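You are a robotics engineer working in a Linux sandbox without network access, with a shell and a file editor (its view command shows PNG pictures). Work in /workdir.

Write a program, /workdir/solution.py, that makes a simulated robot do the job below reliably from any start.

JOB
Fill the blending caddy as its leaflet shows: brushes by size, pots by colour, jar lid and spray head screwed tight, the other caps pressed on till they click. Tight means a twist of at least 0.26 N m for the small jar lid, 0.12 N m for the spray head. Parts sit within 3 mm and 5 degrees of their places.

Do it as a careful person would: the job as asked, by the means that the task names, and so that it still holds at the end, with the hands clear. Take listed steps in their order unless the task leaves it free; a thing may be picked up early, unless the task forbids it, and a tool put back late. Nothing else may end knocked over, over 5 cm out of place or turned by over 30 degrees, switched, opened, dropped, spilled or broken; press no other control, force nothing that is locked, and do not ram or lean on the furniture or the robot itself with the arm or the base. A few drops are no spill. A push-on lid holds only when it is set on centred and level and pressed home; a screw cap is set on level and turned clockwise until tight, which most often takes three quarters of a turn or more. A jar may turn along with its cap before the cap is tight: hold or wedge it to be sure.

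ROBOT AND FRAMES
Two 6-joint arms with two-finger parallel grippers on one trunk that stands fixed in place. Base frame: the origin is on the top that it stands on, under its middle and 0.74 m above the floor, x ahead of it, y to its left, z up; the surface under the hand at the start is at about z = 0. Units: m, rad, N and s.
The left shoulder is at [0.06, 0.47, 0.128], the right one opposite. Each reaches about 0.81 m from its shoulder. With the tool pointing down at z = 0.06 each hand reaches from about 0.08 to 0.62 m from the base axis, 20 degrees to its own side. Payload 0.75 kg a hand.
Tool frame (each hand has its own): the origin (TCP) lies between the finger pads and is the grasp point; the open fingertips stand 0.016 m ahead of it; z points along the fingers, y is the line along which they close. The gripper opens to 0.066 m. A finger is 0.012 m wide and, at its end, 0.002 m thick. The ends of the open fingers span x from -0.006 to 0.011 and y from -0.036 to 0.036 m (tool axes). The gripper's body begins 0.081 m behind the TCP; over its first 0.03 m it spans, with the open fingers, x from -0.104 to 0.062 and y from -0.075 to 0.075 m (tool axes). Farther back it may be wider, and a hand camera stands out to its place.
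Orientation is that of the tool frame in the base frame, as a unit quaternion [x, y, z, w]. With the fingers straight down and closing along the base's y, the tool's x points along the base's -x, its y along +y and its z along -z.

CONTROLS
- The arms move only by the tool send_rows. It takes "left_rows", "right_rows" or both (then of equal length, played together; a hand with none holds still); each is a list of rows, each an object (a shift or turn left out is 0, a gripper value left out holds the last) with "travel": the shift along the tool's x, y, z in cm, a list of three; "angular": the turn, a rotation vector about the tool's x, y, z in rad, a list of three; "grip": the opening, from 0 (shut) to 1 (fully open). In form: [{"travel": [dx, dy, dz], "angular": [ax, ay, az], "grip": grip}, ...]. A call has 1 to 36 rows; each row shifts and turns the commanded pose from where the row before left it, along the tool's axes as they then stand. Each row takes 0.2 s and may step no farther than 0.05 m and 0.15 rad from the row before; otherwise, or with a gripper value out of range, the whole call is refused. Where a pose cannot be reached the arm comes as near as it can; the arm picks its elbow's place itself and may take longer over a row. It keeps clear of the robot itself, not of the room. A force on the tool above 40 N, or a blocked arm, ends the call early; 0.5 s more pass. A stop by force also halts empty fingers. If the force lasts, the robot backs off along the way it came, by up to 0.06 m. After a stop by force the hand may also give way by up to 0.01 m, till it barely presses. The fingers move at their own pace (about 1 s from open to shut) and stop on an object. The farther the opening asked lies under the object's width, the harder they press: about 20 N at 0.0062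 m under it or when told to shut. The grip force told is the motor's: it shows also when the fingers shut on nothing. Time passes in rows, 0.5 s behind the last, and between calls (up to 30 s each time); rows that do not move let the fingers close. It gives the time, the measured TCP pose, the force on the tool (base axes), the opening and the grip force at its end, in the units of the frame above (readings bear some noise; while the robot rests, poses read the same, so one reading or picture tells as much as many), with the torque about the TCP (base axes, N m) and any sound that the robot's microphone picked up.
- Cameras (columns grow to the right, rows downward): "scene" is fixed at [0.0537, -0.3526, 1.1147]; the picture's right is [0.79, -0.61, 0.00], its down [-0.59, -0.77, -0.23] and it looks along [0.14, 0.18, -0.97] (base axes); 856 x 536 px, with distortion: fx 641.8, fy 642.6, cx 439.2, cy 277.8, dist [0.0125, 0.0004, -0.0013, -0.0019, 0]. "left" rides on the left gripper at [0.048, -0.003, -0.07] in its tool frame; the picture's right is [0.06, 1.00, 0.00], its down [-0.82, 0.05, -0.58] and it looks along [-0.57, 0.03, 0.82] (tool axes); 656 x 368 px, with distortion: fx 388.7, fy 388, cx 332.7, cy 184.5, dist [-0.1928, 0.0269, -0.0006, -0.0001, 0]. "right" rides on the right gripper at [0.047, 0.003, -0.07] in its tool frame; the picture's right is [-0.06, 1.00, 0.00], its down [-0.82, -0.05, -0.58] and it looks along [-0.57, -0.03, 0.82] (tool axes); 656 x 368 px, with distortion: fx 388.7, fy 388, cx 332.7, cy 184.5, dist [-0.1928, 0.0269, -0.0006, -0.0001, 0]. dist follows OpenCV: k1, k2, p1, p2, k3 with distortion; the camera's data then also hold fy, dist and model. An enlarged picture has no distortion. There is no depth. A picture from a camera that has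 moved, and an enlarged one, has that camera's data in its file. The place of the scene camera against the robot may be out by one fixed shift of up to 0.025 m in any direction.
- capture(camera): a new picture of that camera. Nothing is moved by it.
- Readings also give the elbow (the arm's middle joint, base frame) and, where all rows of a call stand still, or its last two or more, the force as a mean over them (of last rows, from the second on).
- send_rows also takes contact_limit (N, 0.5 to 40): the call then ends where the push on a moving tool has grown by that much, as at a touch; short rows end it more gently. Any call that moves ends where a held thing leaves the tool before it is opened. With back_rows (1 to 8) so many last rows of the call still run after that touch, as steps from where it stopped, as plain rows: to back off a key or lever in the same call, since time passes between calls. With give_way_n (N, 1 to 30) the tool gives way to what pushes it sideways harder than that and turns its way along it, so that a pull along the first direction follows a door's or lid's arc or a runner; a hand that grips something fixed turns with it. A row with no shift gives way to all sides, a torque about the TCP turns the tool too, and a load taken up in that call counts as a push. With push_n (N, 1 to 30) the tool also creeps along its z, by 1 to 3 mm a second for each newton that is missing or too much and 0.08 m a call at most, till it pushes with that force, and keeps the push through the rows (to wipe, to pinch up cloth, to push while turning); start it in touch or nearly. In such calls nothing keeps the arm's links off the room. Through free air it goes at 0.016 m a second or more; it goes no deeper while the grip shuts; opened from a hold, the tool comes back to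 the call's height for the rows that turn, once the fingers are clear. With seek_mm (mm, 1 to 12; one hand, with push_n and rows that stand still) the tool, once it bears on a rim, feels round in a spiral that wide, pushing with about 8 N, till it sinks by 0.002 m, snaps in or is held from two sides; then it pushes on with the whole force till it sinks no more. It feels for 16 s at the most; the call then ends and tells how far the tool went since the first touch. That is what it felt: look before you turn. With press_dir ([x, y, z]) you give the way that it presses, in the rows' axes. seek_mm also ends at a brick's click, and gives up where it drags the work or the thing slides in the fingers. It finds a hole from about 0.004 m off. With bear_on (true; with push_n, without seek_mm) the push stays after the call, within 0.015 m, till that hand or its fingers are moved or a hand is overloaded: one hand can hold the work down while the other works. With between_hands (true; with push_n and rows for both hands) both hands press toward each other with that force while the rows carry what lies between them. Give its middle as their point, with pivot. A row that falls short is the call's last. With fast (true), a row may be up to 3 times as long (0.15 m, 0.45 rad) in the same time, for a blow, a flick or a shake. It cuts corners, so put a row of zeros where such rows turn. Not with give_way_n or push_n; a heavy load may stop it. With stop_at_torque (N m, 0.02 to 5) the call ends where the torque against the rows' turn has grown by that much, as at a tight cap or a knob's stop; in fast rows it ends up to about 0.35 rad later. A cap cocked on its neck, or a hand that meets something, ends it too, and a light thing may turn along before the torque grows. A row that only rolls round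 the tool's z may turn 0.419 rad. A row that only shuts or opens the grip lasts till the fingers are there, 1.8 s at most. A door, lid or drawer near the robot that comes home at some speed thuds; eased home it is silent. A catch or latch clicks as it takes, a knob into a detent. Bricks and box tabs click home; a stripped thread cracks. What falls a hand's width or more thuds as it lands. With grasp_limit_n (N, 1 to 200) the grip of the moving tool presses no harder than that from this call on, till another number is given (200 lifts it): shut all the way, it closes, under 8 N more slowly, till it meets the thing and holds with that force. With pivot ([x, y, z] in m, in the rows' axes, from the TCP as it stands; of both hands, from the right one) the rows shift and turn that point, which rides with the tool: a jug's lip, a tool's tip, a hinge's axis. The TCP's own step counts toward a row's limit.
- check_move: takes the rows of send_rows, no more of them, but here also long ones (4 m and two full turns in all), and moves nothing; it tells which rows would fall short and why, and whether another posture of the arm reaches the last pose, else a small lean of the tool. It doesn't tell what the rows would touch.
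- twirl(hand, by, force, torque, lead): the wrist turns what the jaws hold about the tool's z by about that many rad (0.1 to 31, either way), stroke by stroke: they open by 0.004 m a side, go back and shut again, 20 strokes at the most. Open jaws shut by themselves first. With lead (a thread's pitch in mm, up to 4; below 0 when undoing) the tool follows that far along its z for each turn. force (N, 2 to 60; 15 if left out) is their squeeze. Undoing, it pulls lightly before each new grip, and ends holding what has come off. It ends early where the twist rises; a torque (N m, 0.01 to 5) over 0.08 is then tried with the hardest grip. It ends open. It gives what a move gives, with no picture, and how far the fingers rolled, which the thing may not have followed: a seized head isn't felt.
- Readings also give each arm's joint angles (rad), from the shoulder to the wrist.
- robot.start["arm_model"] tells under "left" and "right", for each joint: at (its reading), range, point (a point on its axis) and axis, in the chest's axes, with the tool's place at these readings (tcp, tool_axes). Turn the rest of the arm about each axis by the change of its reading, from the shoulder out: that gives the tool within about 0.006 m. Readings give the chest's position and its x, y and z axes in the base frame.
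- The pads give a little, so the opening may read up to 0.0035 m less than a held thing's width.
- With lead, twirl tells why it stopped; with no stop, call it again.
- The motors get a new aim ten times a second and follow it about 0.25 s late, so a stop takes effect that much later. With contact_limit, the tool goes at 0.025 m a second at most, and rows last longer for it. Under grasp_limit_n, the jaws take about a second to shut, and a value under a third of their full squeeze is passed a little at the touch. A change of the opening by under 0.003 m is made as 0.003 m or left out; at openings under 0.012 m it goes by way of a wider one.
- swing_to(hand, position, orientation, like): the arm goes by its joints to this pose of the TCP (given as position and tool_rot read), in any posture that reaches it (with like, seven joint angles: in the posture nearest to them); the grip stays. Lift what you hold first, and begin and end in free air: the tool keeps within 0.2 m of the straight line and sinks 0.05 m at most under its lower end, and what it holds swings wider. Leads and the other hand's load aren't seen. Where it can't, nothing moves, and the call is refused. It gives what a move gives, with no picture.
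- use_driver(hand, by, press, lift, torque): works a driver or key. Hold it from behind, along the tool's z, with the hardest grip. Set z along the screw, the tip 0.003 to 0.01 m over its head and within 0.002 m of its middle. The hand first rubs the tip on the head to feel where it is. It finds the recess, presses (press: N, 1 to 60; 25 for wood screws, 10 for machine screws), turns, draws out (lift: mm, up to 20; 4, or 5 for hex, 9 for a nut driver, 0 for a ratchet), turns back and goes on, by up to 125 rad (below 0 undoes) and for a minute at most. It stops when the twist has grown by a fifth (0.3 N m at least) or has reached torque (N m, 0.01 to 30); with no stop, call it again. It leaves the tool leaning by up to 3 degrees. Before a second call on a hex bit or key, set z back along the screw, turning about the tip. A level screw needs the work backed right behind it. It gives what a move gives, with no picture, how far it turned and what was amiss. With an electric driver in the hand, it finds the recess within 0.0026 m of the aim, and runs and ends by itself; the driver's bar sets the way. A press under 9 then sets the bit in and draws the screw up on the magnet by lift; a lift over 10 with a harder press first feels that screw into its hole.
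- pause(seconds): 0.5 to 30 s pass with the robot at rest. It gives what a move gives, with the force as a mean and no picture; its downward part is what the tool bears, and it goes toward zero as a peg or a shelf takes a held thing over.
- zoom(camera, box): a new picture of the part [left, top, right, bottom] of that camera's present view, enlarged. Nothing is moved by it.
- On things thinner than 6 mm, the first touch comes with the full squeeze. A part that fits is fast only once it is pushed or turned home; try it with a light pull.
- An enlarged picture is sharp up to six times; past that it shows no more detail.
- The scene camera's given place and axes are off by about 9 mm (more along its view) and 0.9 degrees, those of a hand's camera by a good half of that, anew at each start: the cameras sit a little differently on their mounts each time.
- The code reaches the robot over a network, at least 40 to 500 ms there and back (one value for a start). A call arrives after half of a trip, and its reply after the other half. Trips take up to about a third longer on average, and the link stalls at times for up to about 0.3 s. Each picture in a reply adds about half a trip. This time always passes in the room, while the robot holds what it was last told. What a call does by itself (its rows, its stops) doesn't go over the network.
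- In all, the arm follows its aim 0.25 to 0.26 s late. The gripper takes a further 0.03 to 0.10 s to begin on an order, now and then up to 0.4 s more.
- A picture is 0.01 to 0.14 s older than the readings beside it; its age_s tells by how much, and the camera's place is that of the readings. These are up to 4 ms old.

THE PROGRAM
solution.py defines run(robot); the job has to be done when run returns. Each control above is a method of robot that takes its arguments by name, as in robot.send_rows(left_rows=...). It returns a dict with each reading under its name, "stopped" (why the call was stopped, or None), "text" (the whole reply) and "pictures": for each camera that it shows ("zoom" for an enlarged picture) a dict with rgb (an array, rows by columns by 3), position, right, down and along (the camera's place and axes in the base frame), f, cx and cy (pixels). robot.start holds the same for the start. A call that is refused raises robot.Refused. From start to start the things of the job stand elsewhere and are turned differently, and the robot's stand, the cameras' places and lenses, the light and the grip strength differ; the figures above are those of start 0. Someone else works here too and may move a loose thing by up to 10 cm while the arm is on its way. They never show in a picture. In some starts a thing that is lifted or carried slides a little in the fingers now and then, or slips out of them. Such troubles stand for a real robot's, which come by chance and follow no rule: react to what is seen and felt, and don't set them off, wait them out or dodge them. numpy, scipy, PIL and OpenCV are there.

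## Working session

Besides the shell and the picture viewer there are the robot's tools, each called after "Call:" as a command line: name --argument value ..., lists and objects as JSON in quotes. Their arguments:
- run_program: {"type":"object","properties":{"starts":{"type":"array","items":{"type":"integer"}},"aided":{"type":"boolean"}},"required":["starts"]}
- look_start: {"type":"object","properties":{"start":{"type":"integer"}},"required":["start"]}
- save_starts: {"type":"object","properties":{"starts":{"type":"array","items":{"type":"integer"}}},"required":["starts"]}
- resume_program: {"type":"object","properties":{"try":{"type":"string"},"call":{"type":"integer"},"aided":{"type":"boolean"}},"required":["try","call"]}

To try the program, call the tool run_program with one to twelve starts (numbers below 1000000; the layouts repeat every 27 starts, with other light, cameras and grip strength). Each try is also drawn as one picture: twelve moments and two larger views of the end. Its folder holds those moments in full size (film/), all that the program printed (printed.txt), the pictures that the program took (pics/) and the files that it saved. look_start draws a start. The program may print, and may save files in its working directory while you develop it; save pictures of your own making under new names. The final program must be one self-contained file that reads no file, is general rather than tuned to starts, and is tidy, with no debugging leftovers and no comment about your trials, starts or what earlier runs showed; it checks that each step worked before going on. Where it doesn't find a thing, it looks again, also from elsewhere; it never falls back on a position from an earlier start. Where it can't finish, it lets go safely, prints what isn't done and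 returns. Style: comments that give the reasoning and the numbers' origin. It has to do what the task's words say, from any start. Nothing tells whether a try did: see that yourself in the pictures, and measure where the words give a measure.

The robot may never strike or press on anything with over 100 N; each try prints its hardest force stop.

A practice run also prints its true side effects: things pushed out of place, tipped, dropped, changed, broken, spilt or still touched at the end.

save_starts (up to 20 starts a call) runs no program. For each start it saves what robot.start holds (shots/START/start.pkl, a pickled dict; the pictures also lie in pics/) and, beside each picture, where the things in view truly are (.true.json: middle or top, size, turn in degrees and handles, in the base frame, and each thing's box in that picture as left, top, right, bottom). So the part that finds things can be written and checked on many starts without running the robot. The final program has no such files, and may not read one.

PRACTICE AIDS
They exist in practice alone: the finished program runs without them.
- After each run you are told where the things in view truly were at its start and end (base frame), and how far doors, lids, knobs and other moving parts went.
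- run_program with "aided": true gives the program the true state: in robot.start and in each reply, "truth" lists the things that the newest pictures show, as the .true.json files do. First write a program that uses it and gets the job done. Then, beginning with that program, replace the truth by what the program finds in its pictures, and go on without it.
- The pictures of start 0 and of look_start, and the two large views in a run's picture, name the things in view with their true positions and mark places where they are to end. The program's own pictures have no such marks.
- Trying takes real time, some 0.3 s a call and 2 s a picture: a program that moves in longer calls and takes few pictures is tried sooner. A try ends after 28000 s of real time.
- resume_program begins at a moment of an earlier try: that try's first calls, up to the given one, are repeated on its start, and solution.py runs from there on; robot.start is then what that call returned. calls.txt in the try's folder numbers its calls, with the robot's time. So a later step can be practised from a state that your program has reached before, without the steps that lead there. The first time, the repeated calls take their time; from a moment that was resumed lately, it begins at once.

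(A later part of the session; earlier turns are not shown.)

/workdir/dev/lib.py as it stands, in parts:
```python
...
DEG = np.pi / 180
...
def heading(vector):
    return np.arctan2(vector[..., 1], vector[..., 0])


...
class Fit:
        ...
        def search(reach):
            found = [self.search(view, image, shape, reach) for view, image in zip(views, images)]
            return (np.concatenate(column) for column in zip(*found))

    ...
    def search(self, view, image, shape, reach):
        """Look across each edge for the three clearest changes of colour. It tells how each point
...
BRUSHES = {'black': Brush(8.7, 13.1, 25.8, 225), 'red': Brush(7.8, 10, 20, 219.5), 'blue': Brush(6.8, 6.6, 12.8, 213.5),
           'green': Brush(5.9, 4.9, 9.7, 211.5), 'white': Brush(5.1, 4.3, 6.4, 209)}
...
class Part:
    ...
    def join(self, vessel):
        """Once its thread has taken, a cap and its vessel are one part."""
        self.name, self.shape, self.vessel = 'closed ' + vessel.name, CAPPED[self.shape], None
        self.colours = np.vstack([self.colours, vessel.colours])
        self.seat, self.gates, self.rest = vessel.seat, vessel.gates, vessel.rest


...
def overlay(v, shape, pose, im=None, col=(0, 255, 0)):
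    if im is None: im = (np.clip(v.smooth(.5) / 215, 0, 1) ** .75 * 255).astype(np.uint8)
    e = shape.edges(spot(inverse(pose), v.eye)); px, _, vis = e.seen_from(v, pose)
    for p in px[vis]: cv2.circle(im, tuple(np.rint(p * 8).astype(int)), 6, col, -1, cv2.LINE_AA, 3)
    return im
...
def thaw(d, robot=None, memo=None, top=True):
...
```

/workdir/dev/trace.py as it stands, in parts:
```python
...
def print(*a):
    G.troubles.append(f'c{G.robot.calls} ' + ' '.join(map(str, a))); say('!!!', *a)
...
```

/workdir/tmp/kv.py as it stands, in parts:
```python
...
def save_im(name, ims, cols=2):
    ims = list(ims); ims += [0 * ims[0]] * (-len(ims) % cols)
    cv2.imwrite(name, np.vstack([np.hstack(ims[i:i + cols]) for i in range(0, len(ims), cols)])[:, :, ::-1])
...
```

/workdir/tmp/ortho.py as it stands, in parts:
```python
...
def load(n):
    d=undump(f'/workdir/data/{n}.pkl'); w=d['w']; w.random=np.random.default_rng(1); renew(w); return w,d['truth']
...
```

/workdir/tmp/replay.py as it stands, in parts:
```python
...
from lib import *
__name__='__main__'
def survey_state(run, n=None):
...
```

Call:
run_program --starts '[2,4,7,8,10,11]' --aided true

```text
start 2: the program ran to its end; ended at 640 s after 475 calls; force stops 0; side effects: none; picture: runs/060_start2/film.png
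truly, at the start (base frame, m): blending caddy middle [0.295, -0.12, 0.045], turned -90.0 degrees; white paint pot middle [0.278, 0.084, 0.022], turned -91.0 degrees; teal paint pot middle [0.107, 0.133, 0.022], turned -99.0 degrees; blue paint pot middle [0.193, 0.101, 0.022], turned 59.0 degrees; purple paint pot middle [0.284, 0.147, 0.022], turned -96.0 degrees; small mist bottle middle [0.516, 0.252, 0.037], turned 174.0 degrees; small retarder jar middle [0.425, 0.217, 0.031], turned -115.0 degrees; rinse cup middle [0.096, -0.084, 0.033], turned -145.0 degrees; brush bridge middle [0.328, -0.305, 0.005], turned -1.0 degrees; white blending brush middle [0.367, -0.462, 0.018], turned 93.0 degrees; green blending brush middle [0.364, -0.36, 0.019], turned 93.0 degrees; blue blending brush middle [0.376, -0.569, 0.02], turned 93.0 degrees; red blending brush middle [0.371, -0.412, 0.021], turned 93.0 degrees; black blending brush middle [0.379, -0.516, 0.021], turned 93.0 degrees; white pot lid middle [0.333, 0.248, 0.006], turned -109.0 degrees; teal pot lid middle [0.376, 0.068, 0.006], turned -98.0 degrees
truly, at the end (base frame, m): blending caddy middle [0.295, -0.12, 0.045], turned -90.0 degrees; white paint pot middle [0.278, 0.084, 0.022], turned -91.0 degrees; teal paint pot middle [0.107, 0.133, 0.022], turned -99.0 degrees; blue paint pot middle [0.193, 0.101, 0.022], turned 59.0 degrees; purple paint pot middle [0.284, 0.147, 0.022], turned -96.0 degrees; small mist bottle middle [0.516, 0.252, 0.037], turned 174.0 degrees; small retarder jar middle [0.425, 0.217, 0.031], turned -115.0 degrees; rinse cup middle [0.096, -0.084, 0.033], turned -145.0 degrees; brush bridge middle [0.37, -0.12, 0.079], turned -90.0 degrees; white blending brush middle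 [0.37, -0.026, 0.116], turned 89.0 degrees; green blending brush middle [0.373, -0.064, 0.117], turned 93.0 degrees; blue blending brush middle [0.37, -0.106, 0.119], turned 87.0 degrees; red blending brush middle [0.369, -0.155, 0.122], turned 97.0 degrees; black blending brush middle [0.37, -0.21, 0.124], turned 90.0 degrees; white pot lid middle [0.333, 0.248, 0.006], turned -109.0 degrees; teal pot lid middle [0.376, 0.068, 0.006], turned -98.0 degrees
white pot (-105.0 47.7 -12.0)/0 | teal pot (-219.7 -123.4 -12.0)/0 | blue pot (-253.8 -37.4 -12.0)/0 | purple pot (-366.0 53.5 -12.0)/0 | bottle (-282.4 217.4 -12.0)/0 | jar (-337.2 126.4 -12.1)/0 | cup (-125.7 -202.1 -12.1)/0 | whi 0.9/0/-1 | gre 3.0/3/3 | blu 0.9/0/-3 | red 1.3/0/7 | bla 0.2/0/0 | white lid (-269.1 102.4 -47.1)/0 | teal lid (-155.1 145.7 -47.1)/0
[c475 p88 sim 640 real 582 wait 510] cpu 49 white brush:1+
c473 Giving up: enough.
c474 Not done: cup, jar, bottle, jar lid, spray head, overcap, purple pot, blue pot, teal pot, white pot, purple lid, blue lid, teal lid, white lid.

start 4: the program ran to its end; ended at 679 s after 474 calls; force stops 0; side effects: none; picture: runs/060_start4/film.png
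truly, at the start (base frame, m): blending caddy middle [0.301, -0.172, 0.045], turned -89.0 degrees; white paint pot middle [0.272, 0.036, 0.022], turned -86.0 degrees; teal paint pot middle [0.095, 0.094, 0.022], turned -169.0 degrees; blue paint pot middle [0.21, 0.059, 0.022], turned -109.0 degrees; purple paint pot middle [0.292, 0.094, 0.022], turned -87.0 degrees; small mist bottle middle [0.151, -0.031, 0.037], turned -20.0 degrees; small retarder jar middle [0.336, 0.168, 0.031], turned -159.0 degrees; rinse cup middle [0.502, 0.07, 0.033], turned 18.0 degrees; brush bridge middle [0.345, -0.355, 0.005], turned 0.0 degrees; white blending brush middle [0.31, -0.514, 0.018], turned 88.0 degrees; green blending brush middle [0.314, -0.411, 0.019], turned 88.0 degrees; blue blending brush middle [0.309, -0.621, 0.02], turned 88.0 degrees; red blending brush middle [0.317, -0.464, 0.021], turned 88.0 degrees; black blending brush middle [0.317, -0.568, 0.021], turned 88.0 degrees; white pot lid middle [0.246, 0.175, 0.006], turned 147.0 degrees; teal pot lid middle [0.405, 0.024, 0.006], turned -66.0 degrees
truly, at the end (base frame, m): blending caddy middle [0.301, -0.172, 0.045], turned -89.0 degrees; white paint pot middle [0.272, 0.036, 0.022], turned -86.0 degrees; teal paint pot middle [0.095, 0.094, 0.022], turned -169.0 degrees; blue paint pot middle [0.21, 0.059, 0.022], turned -109.0 degrees; purple paint pot middle [0.292, 0.094, 0.022], turned -87.0 degrees; small mist bottle middle [0.151, -0.031, 0.037], turned -20.0 degrees; small retarder jar middle [0.336, 0.168, 0.031], turned -159.0 degrees; rinse cup middle [0.502, 0.07, 0.033], turned 18.0 degrees; brush bridge middle [0.377, -0.17, 0.079], turned -89.0 degrees; white blending brush middle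 [0.375, -0.074, 0.116], turned 80.0 degrees; green blending brush middle [0.375, -0.112, 0.117], turned 89.0 degrees; blue blending brush middle [0.376, -0.155, 0.119], turned 89.0 degrees; red blending brush middle [0.379, -0.206, 0.122], turned 91.0 degrees; black blending brush middle [0.381, -0.261, 0.124], turned 80.0 degrees; white pot lid middle [0.246, 0.175, 0.006], turned 147.0 degrees; teal pot lid middle [0.405, 0.024, 0.006], turned -66.0 degrees
white pot (-109.6 40.3 -11.9)/0 | teal pot (-237.2 -135.4 -11.9)/0 | blue pot (-265.8 -21.2 -11.9)/0 | purple pot (-365.1 61.6 -11.9)/0 | bottle (-54.1 -150.0 -11.9)/0 | jar (-339.2 39.1 -12.0)/0 | cup (-327.7 203.0 -12.0)/0 | whi 1.8/0/-11 | gre 1.5/0/-2 | blu 0.5/0/-2 | red 2.8/2/-0 | bla 3.2/2/-11 | white lid (-249.1 17.3 -47.0)/0 | teal lid (-160.8 173.1 -47.0)/0
[c474 p88 sim 679 real 614 wait 533] cpu 49 white brush:1+
c472 Giving up: enough.
c473 Not done: cup, jar, bottle, jar lid, spray head, overcap, purple pot, blue pot, teal pot, white pot, purple lid, blue lid, teal lid, white lid.

start 7: the program ran to its end; ended at 655 s after 474 calls; force stops 0; side effects: none; picture: runs/060_start7/film.png
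truly, at the start (base frame, m): blending caddy middle [0.229, -0.172, 0.045], turned -93.0 degrees; white paint pot middle [0.233, 0.024, 0.022], turned -94.0 degrees; teal paint pot middle [0.162, 0.094, 0.022], turned -106.0 degrees; blue paint pot middle [0.085, -0.037, 0.022], turned -70.0 degrees; purple paint pot middle [0.242, 0.091, 0.022], turned 67.0 degrees; small mist bottle middle [0.383, 0.318, 0.037], turned 165.0 degrees; small retarder jar middle [0.336, 0.201, 0.031], turned 7.0 degrees; rinse cup middle [0.506, 0.034, 0.033], turned -12.0 degrees; brush bridge middle [0.295, -0.355, 0.005], turned 0.0 degrees; white blending brush middle [0.315, -0.522, 0.018], turned 96.0 degrees; green blending brush middle [0.306, -0.419, 0.019], turned 96.0 degrees; blue blending brush middle [0.329, -0.628, 0.02], turned 96.0 degrees; red blending brush middle [0.316, -0.471, 0.021], turned 96.0 degrees; black blending brush middle [0.329, -0.575, 0.021], turned 96.0 degrees; white pot lid middle [0.253, 0.185, 0.006], turned -104.0 degrees; teal pot lid middle [0.335, 0.016, 0.006], turned -85.0 degrees
truly, at the end (base frame, m): blending caddy middle [0.229, -0.172, 0.045], turned -93.0 degrees; white paint pot middle [0.233, 0.024, 0.022], turned -94.0 degrees; teal paint pot middle [0.162, 0.094, 0.022], turned -106.0 degrees; blue paint pot middle [0.085, -0.037, 0.022], turned -70.0 degrees; purple paint pot middle [0.242, 0.091, 0.022], turned 67.0 degrees; small retarder jar middle [0.336, 0.201, 0.031], turned 7.0 degrees; rinse cup middle [0.506, 0.034, 0.033], turned -12.0 degrees; brush bridge middle [0.304, -0.175, 0.079], turned -93.0 degrees; white blending brush middle [0.307, -0.08, 0.116], turned 81.0 degrees; green blending brush middle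 [0.308, -0.12, 0.117], turned 92.0 degrees; blue blending brush middle [0.304, -0.16, 0.119], turned 88.0 degrees; red blending brush middle [0.302, -0.208, 0.122], turned 81.0 degrees; black blending brush middle [0.301, -0.262, 0.124], turned 86.0 degrees; white pot lid middle [0.253, 0.185, 0.006], turned -104.0 degrees; teal pot lid middle [0.335, 0.016, 0.006], turned -85.0 degrees; blue pot lid middle [0.106, 0.179, 0.006], turned 94.0 degrees
white pot (-97.0 60.3 -12.0)/0 | teal pot (-229.7 -13.8 -12.0)/0 | blue pot (-161.4 -84.9 -12.0)/0 | purple pot (-362.3 66.3 -12.0)/0 | bottle (-406.4 129.0 -11.9)/0 | jar (-377.4 87.3 -12.1)/0 | cup (-308.1 264.5 -12.1)/0 | whi 1.2/0/-6 | gre 2.2/2/5 | blu 0.7/0/1 | red 1.4/0/-6 | bla 3.4/2/-1 | white lid (-258.7 73.1 -47.0)/0 | teal lid (-159.5 162.5 -47.0)/0 | blue lid (-378.2 -73.5 -47.0)/0
[c474 p88 sim 655 real 595 wait 523] cpu 47 
c472 Giving up: enough.
c473 Not done: cup, jar, bottle, jar lid, spray head, overcap, purple pot, blue pot, teal pot, white pot, purple lid, blue lid, teal lid, white lid.

start 8: the program ran to its end; ended at 609 s after 471 calls; force stops 0; side effects: none; picture: runs/060_start8/film.png
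truly, at the start (base frame, m): blending caddy middle [0.295, -0.27, 0.045], turned -90.0 degrees; white paint pot middle [0.275, -0.071, 0.022], turned -47.0 degrees; teal paint pot middle [0.076, -0.084, 0.022], turned -55.0 degrees; blue paint pot middle [0.159, -0.061, 0.022], turned 132.0 degrees; purple paint pot middle [0.297, 0.0, 0.022], turned -96.0 degrees; small mist bottle middle [0.522, -0.255, 0.037], turned -86.0 degrees; small retarder jar middle [0.534, 0.107, 0.031], turned -168.0 degrees; rinse cup middle [0.648, -0.087, 0.033], turned -111.0 degrees; brush bridge middle [0.361, -0.45, 0.005], turned -1.0 degrees; white blending brush middle [0.366, -0.606, 0.018], turned 90.0 degrees; green blending brush middle [0.367, -0.503, 0.019], turned 90.0 degrees; blue blending brush middle [0.368, -0.713, 0.02], turned 90.0 degrees; red blending brush middle [0.371, -0.556, 0.021], turned 90.0 degrees; black blending brush middle [0.374, -0.66, 0.021], turned 90.0 degrees; white pot lid middle [0.176, 0.046, 0.006], turned -106.0 degrees; teal pot lid middle [0.355, -0.08, 0.006], turned -90.0 degrees
truly, at the end (base frame, m): blending caddy middle [0.295, -0.27, 0.045], turned -90.0 degrees; white paint pot middle [0.275, -0.071, 0.022], turned -47.0 degrees; teal paint pot middle [0.076, -0.084, 0.022], turned -55.0 degrees; blue paint pot middle [0.159, -0.061, 0.022], turned 132.0 degrees; purple paint pot middle [0.297, 0.0, 0.022], turned -96.0 degrees; small mist bottle middle [0.522, -0.255, 0.037], turned -86.0 degrees; small retarder jar middle [0.534, 0.107, 0.031], turned -168.0 degrees; rinse cup middle [0.648, -0.087, 0.033], turned -111.0 degrees; brush bridge middle [0.369, -0.27, 0.079], turned -90.0 degrees; white blending brush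 middle [0.369, -0.174, 0.116], turned 86.0 degrees; green blending brush middle [0.369, -0.214, 0.117], turned 83.0 degrees; blue blending brush middle [0.369, -0.255, 0.119], turned 91.0 degrees; red blending brush middle [0.369, -0.304, 0.122], turned 92.0 degrees; black blending brush middle [0.369, -0.36, 0.124], turned 81.0 degrees; white pot lid middle [0.176, 0.046, 0.006], turned -106.0 degrees; teal pot lid middle [0.355, -0.08, 0.006], turned -90.0 degrees
white pot (-99.9 44.4 -12.2)/0 | teal pot (-152.3 -154.6 -12.2)/0 | blue pot (-241.6 -71.6 -12.2)/0 | purple pot (-369.0 66.2 -12.2)/0 | bottle (74.3 224.0 -12.1)/0 | jar (-377.7 234.9 -12.3)/0 | cup (-274.0 349.5 -12.3)/0 | whi 1.8/0/-4 | gre 1.4/0/-7 | blu 1.1/0/1 | red 0.9/0/2 | bla 0.8/0/-9 | white lid (-216.6 -54.9 -47.2)/0 | teal lid (-157.2 124.4 -47.2)/0
[c471 p88 sim 609 real 578 wait 501] cpu 49 
c469 Giving up: enough.
c470 Not done: cup, jar, bottle, jar lid, spray head, overcap, purple pot, blue pot, teal pot, white pot, purple lid, blue lid, teal lid, white lid.

start 10: the program ran to its end; ended at 612 s after 462 calls; force stops 0; side effects: none; picture: runs/060_start10/film.png
truly, at the start (base frame, m): blending caddy middle [0.286, -0.222, 0.045], turned -87.0 degrees; white paint pot middle [0.27, -0.019, 0.022], turned -95.0 degrees; teal paint pot middle [0.175, -0.029, 0.022], turned -42.0 degrees; blue paint pot middle [0.105, -0.22, 0.022], turned -120.0 degrees; purple paint pot middle [0.253, 0.046, 0.022], turned -13.0 degrees; small mist bottle middle [0.409, 0.204, 0.037], turned 55.0 degrees; small retarder jar middle [0.424, 0.102, 0.031], turned -82.0 degrees; rinse cup middle [0.606, -0.098, 0.033], turned 143.0 degrees; brush bridge middle [0.345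, -0.405, 0.005], turned 0.0 degrees; white blending brush middle [0.296, -0.563, 0.018], turned 87.0 degrees; green blending brush middle [0.303, -0.46, 0.019], turned 87.0 degrees; blue blending brush middle [0.293, -0.67, 0.02], turned 87.0 degrees; red blending brush middle [0.305, -0.514, 0.021], turned 87.0 degrees; black blending brush middle [0.301, -0.618, 0.021], turned 87.0 degrees; white pot lid middle [0.31, 0.121, 0.006], turned -60.0 degrees; teal pot lid middle [0.356, -0.026, 0.006], turned -101.0 degrees
truly, at the end (base frame, m): blending caddy middle [0.286, -0.222, 0.045], turned -87.0 degrees; white paint pot middle [0.27, -0.019, 0.022], turned -95.0 degrees; teal paint pot middle [0.175, -0.029, 0.022], turned -42.0 degrees; blue paint pot middle [0.105, -0.22, 0.022], turned -120.0 degrees; purple paint pot middle [0.253, 0.046, 0.022], turned -13.0 degrees; small mist bottle middle [0.409, 0.204, 0.037], turned 55.0 degrees; small retarder jar middle [0.424, 0.102, 0.031], turned -82.0 degrees; rinse cup middle [0.606, -0.098, 0.033], turned 143.0 degrees; brush bridge middle [0.362, -0.218, 0.079], turned -87.0 degrees; white blending brush middle [0.357, -0.123, 0.116], turned 95.0 degrees; green blending brush middle [0.358, -0.161, 0.117], turned 74.0 degrees; blue blending brush middle [0.363, -0.205, 0.119], turned 103.0 degrees; red blending brush middle [0.363, -0.252, 0.122], turned 105.0 degrees; black blending brush middle [0.37, -0.309, 0.124], turned 86.0 degrees; white pot lid middle [0.31, 0.121, 0.006], turned -60.0 degrees; teal pot lid middle [0.356, -0.026, 0.006], turned -101.0 degrees
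white pot (-104.6 60.9 -11.8)/0 | teal pot (-166.2 -34.5 -11.8)/0 | blue pot (-45.6 -115.6 -11.8)/0 | purple pot (-368.5 47.8 -11.8)/0 | bottle (-328.1 144.8 -11.8)/0 | jar (-315.3 153.8 -11.9)/0 | cup (-195.0 323.7 -11.9)/0 | whi 1.7/0/2 | gre 0.6/0/-19 | blu 3.8/2/10 | red 0.5/0/12 | bla 4.2/3/-7 | white lid (-242.0 109.1 -46.8)/0 | teal lid (-158.6 146.4 -46.8)/0
[c462 p88 sim 611 real 575 wait 497] cpu 49 
c460 Giving up: enough.
c461 Not done: cup, jar, bottle, jar lid, spray head, overcap, purple pot, blue pot, teal pot, white pot, purple lid, blue lid, teal lid, white lid.

start 11: the program ran to its end; ended at 645 s after 469 calls; force stops 0; side effects: none; picture: runs/060_start11/film.png
truly, at the start (base frame, m): blending caddy middle [0.284, -0.171, 0.045], turned -92.0 degrees; white paint pot middle [0.224, 0.063, 0.022], turned 94.0 degrees; teal paint pot middle [0.053, 0.096, 0.022], turned -22.0 degrees; blue paint pot middle [0.125, -0.125, 0.022], turned -149.0 degrees; purple paint pot middle [0.289, 0.088, 0.022], turned -105.0 degrees; small mist bottle middle [0.128, 0.138, 0.037], turned -170.0 degrees; small retarder jar middle [0.366, 0.194, 0.031], turned -95.0 degrees; rinse cup middle [0.561, 0.112, 0.033], turned -102.0 degrees; brush bridge middle [0.345, -0.355, 0.005], turned 0.0 degrees; white blending brush middle [0.338, -0.509, 0.018], turned 87.0 degrees; green blending brush middle [0.344, -0.406, 0.019], turned 87.0 degrees; blue blending brush middle [0.335, -0.616, 0.02], turned 87.0 degrees; red blending brush middle [0.346, -0.459, 0.021], turned 87.0 degrees; black blending brush middle [0.343, -0.563, 0.021], turned 87.0 degrees; white pot lid middle [0.279, 0.159, 0.006], turned 165.0 degrees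; teal pot lid middle [0.312, 0.024, 0.006], turned -86.0 degrees
truly, at the end (base frame, m): blending caddy middle [0.284, -0.171, 0.045], turned -92.0 degrees; white paint pot middle [0.224, 0.063, 0.022], turned 94.0 degrees; teal paint pot middle [0.053, 0.096, 0.022], turned -22.0 degrees; blue paint pot middle [0.125, -0.125, 0.022], turned -149.0 degrees; purple paint pot middle [0.289, 0.088, 0.022], turned -105.0 degrees; small mist bottle middle [0.128, 0.138, 0.037], turned -170.0 degrees; small retarder jar middle [0.366, 0.194, 0.031], turned -95.0 degrees; rinse cup middle [0.561, 0.112, 0.033], turned -102.0 degrees; brush bridge middle [0.359, -0.174, 0.079], turned -92.0 degrees; white blending brush middle [0.365, -0.081, 0.116], turned 97.0 degrees; green blending brush middle [0.36, -0.118, 0.117], turned 84.0 degrees; blue blending brush middle [0.359, -0.159, 0.119], turned 91.0 degrees; red blending brush middle [0.36, -0.209, 0.122], turned 89.0 degrees; black blending brush middle [0.354, -0.263, 0.124], turned 78.0 degrees; white pot lid middle [0.279, 0.159, 0.006], turned 165.0 degrees; teal pot lid middle [0.312, 0.024, 0.006], turned -86.0 degrees
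white pot (-132.3 -4.8 -11.9)/0 | teal pot (-224.0 -177.1 -11.9)/0 | blue pot (-72.2 -95.8 -11.9)/0 | purple pot (-358.0 59.1 -11.9)/0 | bottle (-212.1 -171.9 -11.9)/0 | jar (-368.1 63.5 -12.0)/0 | cup (-384.4 261.8 -12.0)/0 | whi 2.7/3/9 | gre 1.6/0/-4 | blu 0.6/1/3 | red 2.6/2/1 | bla 1.6/0/-10 | white lid (-230.5 46.1 -47.0)/0 | teal lid (-163.0 84.7 -47.0)/0
[c469 p88 sim 644 real 584 wait 502] cpu 50 
c467 Giving up: enough.
c468 Not done: cup, jar, bottle, jar lid, spray head, overcap, purple pot, blue pot, teal pot, white pot, purple lid, blue lid, teal lid, white lid.
```

```bash
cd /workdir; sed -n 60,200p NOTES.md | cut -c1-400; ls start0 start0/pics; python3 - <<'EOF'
import json,glob
p=glob.glob('/workdir/shots/0/pics/*scene*.true.json')[0]
j=json.load(open(p)); print(type(j), j.keys() if isinstance(j,dict) else len(j)); 
t=j['things'] if isinstance(j,dict) else j
print(t[0]); print([x for x in t if 'black' in x['name']]); print({k:v for k,v in j.items() if k!='things'})
EOF
```

```text
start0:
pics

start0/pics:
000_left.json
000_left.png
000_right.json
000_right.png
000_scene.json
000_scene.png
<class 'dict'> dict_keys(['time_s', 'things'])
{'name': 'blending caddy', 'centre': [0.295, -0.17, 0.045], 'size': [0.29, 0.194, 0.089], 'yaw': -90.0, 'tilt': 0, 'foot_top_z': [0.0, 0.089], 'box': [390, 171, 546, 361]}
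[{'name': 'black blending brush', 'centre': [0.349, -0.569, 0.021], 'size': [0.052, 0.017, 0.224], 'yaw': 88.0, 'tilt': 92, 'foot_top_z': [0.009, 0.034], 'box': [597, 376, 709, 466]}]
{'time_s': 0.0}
```

```bash
cd /workdir/tmp; cat > b3.py <<'EOF'
from kv import *
def tops():
    for d in sorted(glob.glob('/workdir/runs/060_*')):
        for t in pickle.load(open(d+'/tops.pkl','rb')):
            t['v']=thaw(t['view'],Fake); t['run']=d.split('start')[1]
            tr=t['truth'][t['name'].replace('brush','blending brush')]; t['yaw']=(tr['yaw']-heading(t['caddy'][:3,0])/DEG+90)%180-90; t['tilt']=tr['tilt']
            yield t
if __name__=='__main__':
    T=list(tops()); print(len(T)); z=T[0]['zoom']; print({k:v for k,v in z.items() if k!='rgb'}, z['rgb'].shape, T[0]['v'].stated)
    ims=[]
    for t in T[0:10:2]:
        ims+= [overlay(t['v'],BRUSHES[t['name'].split()[0]],t['pose'])[:368], t['zoom']['rgb'][:368,:656,:3]]
    save_im('m.png',[cv2.resize(i,None,fx=.75,fy=.75,interpolation=cv2.INTER_AREA) for i in ims],4)
EOF
python3 b3.py
```

```text
60
{'position': array([ 0.3654, -0.3117,  0.3634]), 'right': array([-0.2673, -0.9633,  0.0253]), 'down': array([-0.9636,  0.2669, -0.0174]), 'along': array([ 0.01  , -0.0291, -0.9996]), 'f': 1536.3, 'cx': 318.5, 'cy': 172.2, 'age_s': 0.042} (373, 656, 3) [[-0.2662 -0.9639  0.0102  0.3654]
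 [-0.9636  0.2658 -0.0293 -0.3116]
 [ 0.0255 -0.0176 -0.9995  0.3636]
 [ 0.      0.      0.      1.    ]]
```

View /workdir/tmp/m.png

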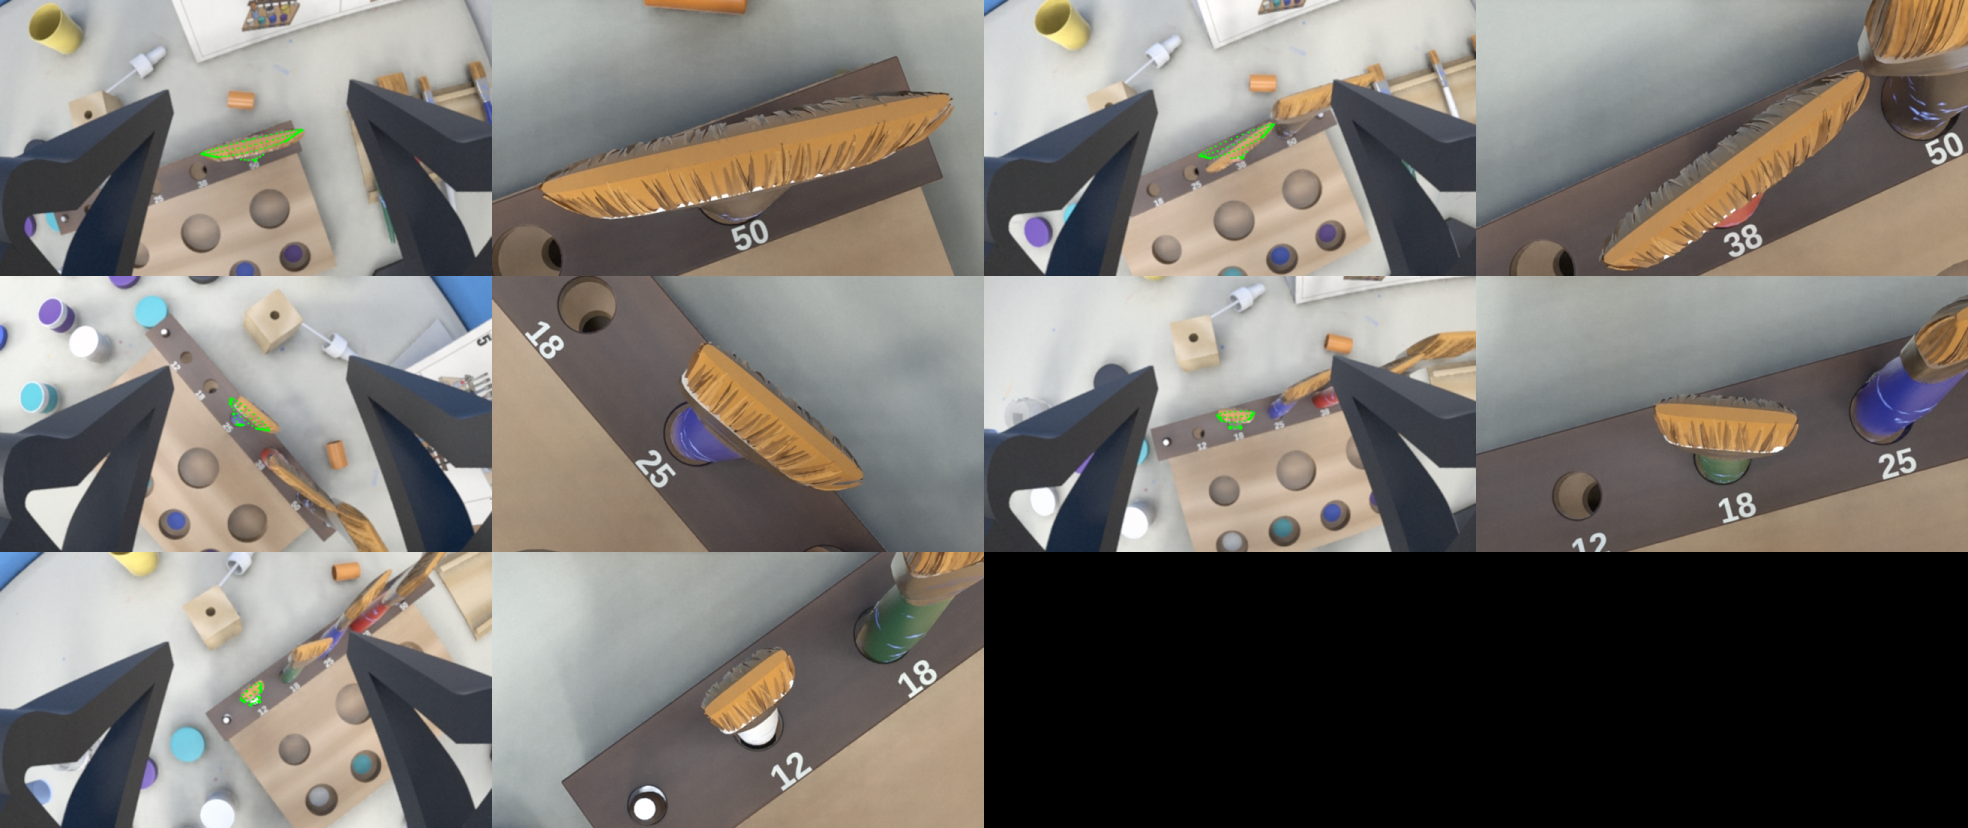

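```bash
cd /workdir; python3 - <<'EOF'
import cv2
im=cv2.imread('start0/pics/000_scene.png'); print(im.shape)
cv2.imwrite('tmp/m.png',cv2.resize(im[100:440,330:760],None,fx=3,fy=3,interpolation=cv2.INTER_CUBIC))
EOF
for r in runs/053_start*; do echo $r $(grep -a "bla " $r/printed.txt | cut -c1-200); done
```

```text
(536, 856, 3)
runs/053_start28 whi 2.3/1/1 | gre 0.8/0/1 | blu 1.0/0/-0 | red 1.4/0/1 | bla 1.7/0/-0
runs/053_start30 white pot (-86.8 -11.2 -12.0)/0 | teal pot (-211.6 -48.8 -12.0)/0 | blue pot (-40.7 -140.8 -12.0)/0 | purple pot (-282.4 -68.2 -12.0)/0 | bottle (-130.2 278.3 -12.0)/0 | jar (-364.1 104.4 -12.1)/0 | c
runs/053_start32 whi 2.3/0/6 | gre 1.5/0/-0 | blu 1.4/0/-0 | red 1.4/0/1 | bla 2.2/2/-0
runs/053_start33 whi 1.5/0/-1 | gre 0.4/0/1 | blu 2.8/2/0 | red 1.1/0/2 | bla 3.8/3/0
runs/053_start36 whi 0.1/0/-3 | gre 3.4/2/1 | blu 12.1/14/-26 | red 3.4/3/0 | bla 2.6/2/1
runs/053_start39 purple pot (-1.6 -2.0 -0.2)/0 | whi 4.2/4/-0 | gre 2.4/2/2 | blu 1.7/0/-0 | red 2.3/0/-0 | bla 2.6/0/-0
runs/053_start40 bridge (38.3 -27.8 -49.0)/0 | whi 104.8/90/14 | gre 1.6/0/1 | blu 51.7/32/17 | red 47.3/28/-0 | bla 2.0/0/-1
runs/053_start43 whi 1.9/0/11 | gre 0.7/0/-1 | blu 1.6/0/-0 | red 1.4/0/-0 | bla 3.4/3/2 | purple lid (-302.9 -77.1 -47.3)/0
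runs/053_start47 whi 0.9/0/-6 | gre 1.4/0/2 | blu 1.3/2/0 | red 3.0/2/1 | bla 1.9/2/0
runs/053_start50 whi 4.8/3/-2 | gre 1.3/0/0 | blu 1.7/0/1 | red 0.4/0/2 | bla 3.4/3/10
runs/053_start53 whi 1.6/2/-0 | gre 1.7/0/1 | blu 1.3/0/4 | red 2.1/2/-0 | bla 3.7/3/-0
runs/053_start54 whi 2.2/0/0 | gre 2.1/0/-6 | blu 0.1/0/0 | red 1.9/0/1 | bla 0.8/0/1
```

View /workdir/tmp/m.png

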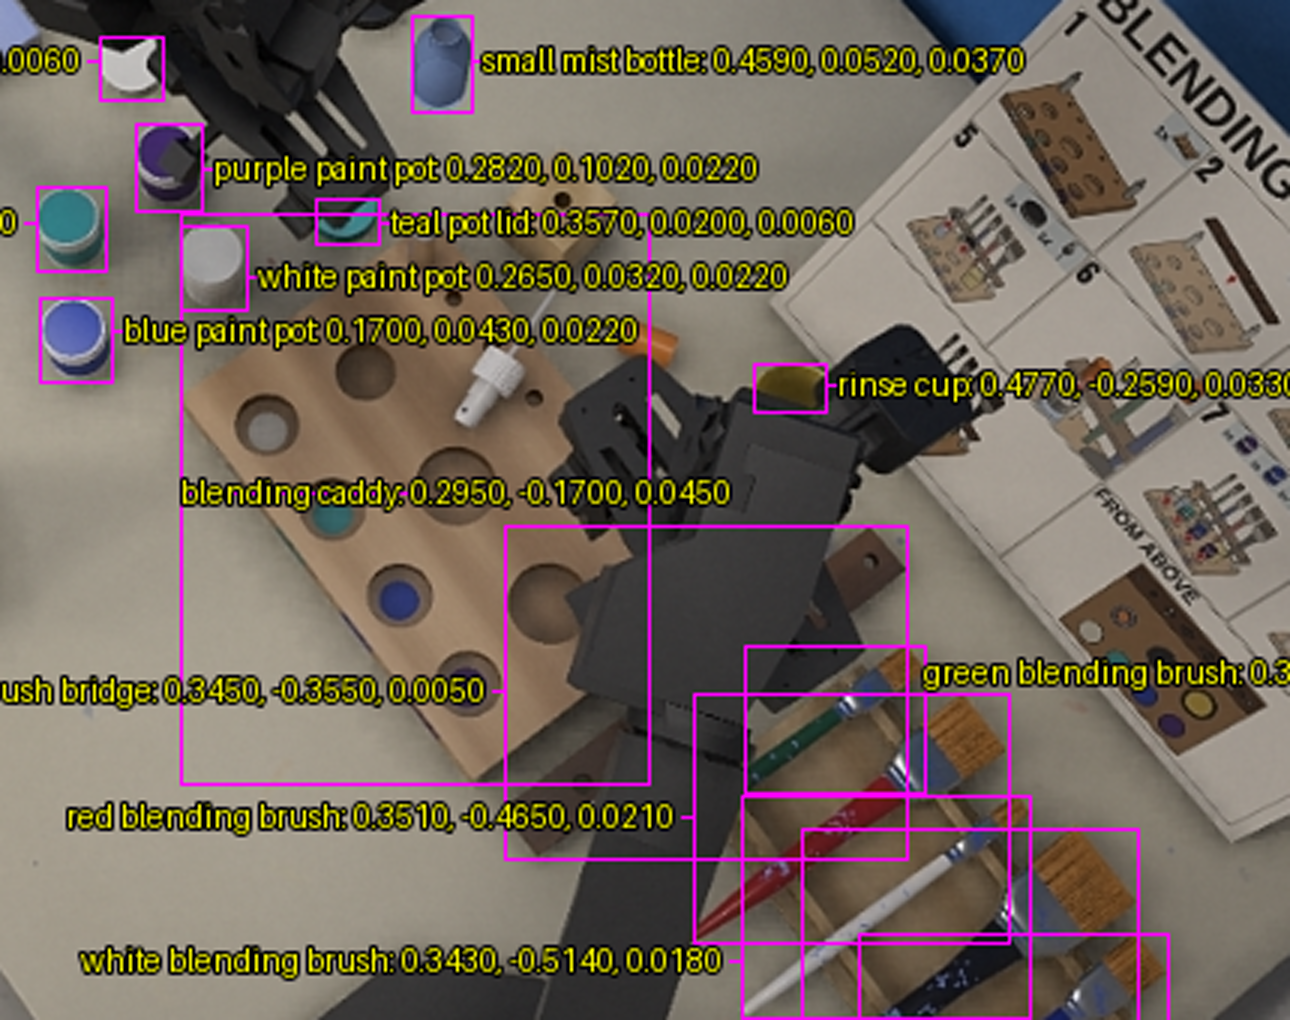

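```bash
cd /workdir; python3 - <<'EOF'
import re,glob,collections
for d in sorted(glob.glob('runs/053_*')+glob.glob('runs/060_*')):
    S=collections.defaultdict(list)
    for l in open(d+'/log.txt'):
        m=re.search(r'seated (\w+) brush.*true \((\S+) (\S+)\) tilt (\d+) yaw (\S+)',l)
        if m: S[m[1][:3]].append(f'({float(m[2]):.1f},{float(m[3]):.1f})/{m[4]}')
    if 'start40' not in d: print(d[5:8],d[14:],' | '.join(k+' '+'>'.join([v[0]]+(v[-1:] if v[-1][-1]!=v[0][-1] else [])) for k,v in S.items()))
EOF
```

```text
053 28 bla (0.6,-1.7)/0 | red (0.6,-0.3)/0 | blu (0.6,-0.9)/0 | gre (0.6,-0.5)/0 | whi (1.6,1.8)/1
053 30 
053 32 bla (0.4,1.6)/2 | red (-1.5,0.8)/1>(1.0,1.0)/0 | blu (2.0,0.0)/0 | gre (0.0,0.0)/1>(1.0,1.0)/0 | whi (2.0,0.1)/0
053 33 bla (0.2,2.8)/3 | red (1.2,-0.1)/0 | blu (2.2,2.0)/2 | gre (1.2,0.1)/0 | whi (1.0,-1.0)/0
053 36 bla (-1.3,-1.7)/2 | red (0.5,-3.3)/3 | gre (1.5,-1.3)/2 | whi (1.1,0.1)/1>(0.1,-0.1)/0 | blu (-5.0,-11.0)/14
053 39 bla (0.3,-0.9)/0 | red (0.3,-1.4)/0 | blu (1.3,-0.3)/0 | gre (0.2,-0.4)/0>(0.1,2.4)/2 | whi (3.4,4.1)/4
053 43 bla (2.6,2.3)/3 | red (0.5,2.7)/1>(-1.3,0.5)/0 | blu (-0.5,1.4)/0 | gre (-2.6,1.4)/2>(-0.4,0.5)/0 | whi (0.4,1.8)/1>(-0.5,1.9)/0
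053 47 bla (-0.1,2.1)/1>(1.9,0.2)/2 | red (-1.1,3.1)/2 | blu (-0.1,-1.0)/0>(0.9,1.0)/2 | gre (0.9,-2.1)/0 | whi (-1.1,0.9)/0
053 50 bla (1.7,-2.6)/3 | red (-0.4,0.2)/0 | blu (-1.4,-1.1)/0>(2.6,-0.1)/2 | gre (-0.4,1.7)/1 | whi (0.6,0.6)/0
053 53 bla (-2.8,1.5)/3 | red (1.0,0.5)/1>(-2.1,-0.3)/2 | blu (-1.2,0.5)/0 | gre (0.6,1.5)/0 | whi (2.5,-0.5)/2
053 54 bla (-0.1,-0.9)/0 | red (-0.1,-1.0)/0 | blu (-0.1,-0.0)/0 | gre (-0.1,-1.1)/0 | whi (-0.1,-1.1)/0
060 10 bla (0.5,0.9)/1 | red (0.5,0.1)/0 | blu (3.0,2.4)/2 | gre (0.2,0.5)/0 | whi (0.4,1.7)/0
060 11 bla (-1.0,-0.4)/0 | red (1.8,1.6)/2 | blu (-0.2,-1.6)/0 | gre (1.0,-1.2)/0 | whi (2.0,1.9)/3
060 2 bla (-0.1,0.1)/0 | red (-1.0,1.2)/1 | blu (0.9,0.0)/0 | gre (0.8,-1.1)/0 | whi (0.9,-0.1)/0
060 4 bla (-2.6,0.7)/1 | red (-0.4,-0.7)/0 | blu (-0.4,0.3)/0 | gre (-0.4,0.2)/0 | whi (-1.6,0.8)/0
060 7 bla (-3.3,0.8)/2 | red (-1.2,-0.7)/0 | blu (-1.4,2.4)/1 | gre (1.7,1.5)/2 | whi (-0.3,-1.2)/0
060 8 bla (-0.1,-0.8)/0 | red (0.8,-0.9)/0 | blu (-0.2,-1.0)/0 | gre (-0.1,-1.2)/0 | whi (-1.1,-1.4)/0
```

```bash
cd /workdir/tmp; cat > b4.py <<'EOF'
from b3 import *
T=[t for t in tops() if t['name'].startswith(('white','green'))]
ims=[]
for t in T:
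    im=t['zoom']['rgb'][:,:,:3]; ims.append(np.ascontiguousarray(im[86:286,208:448]))
save_im('m.png',ims,6)
EOF
python3 b4.py
```

```text
(no output)
```

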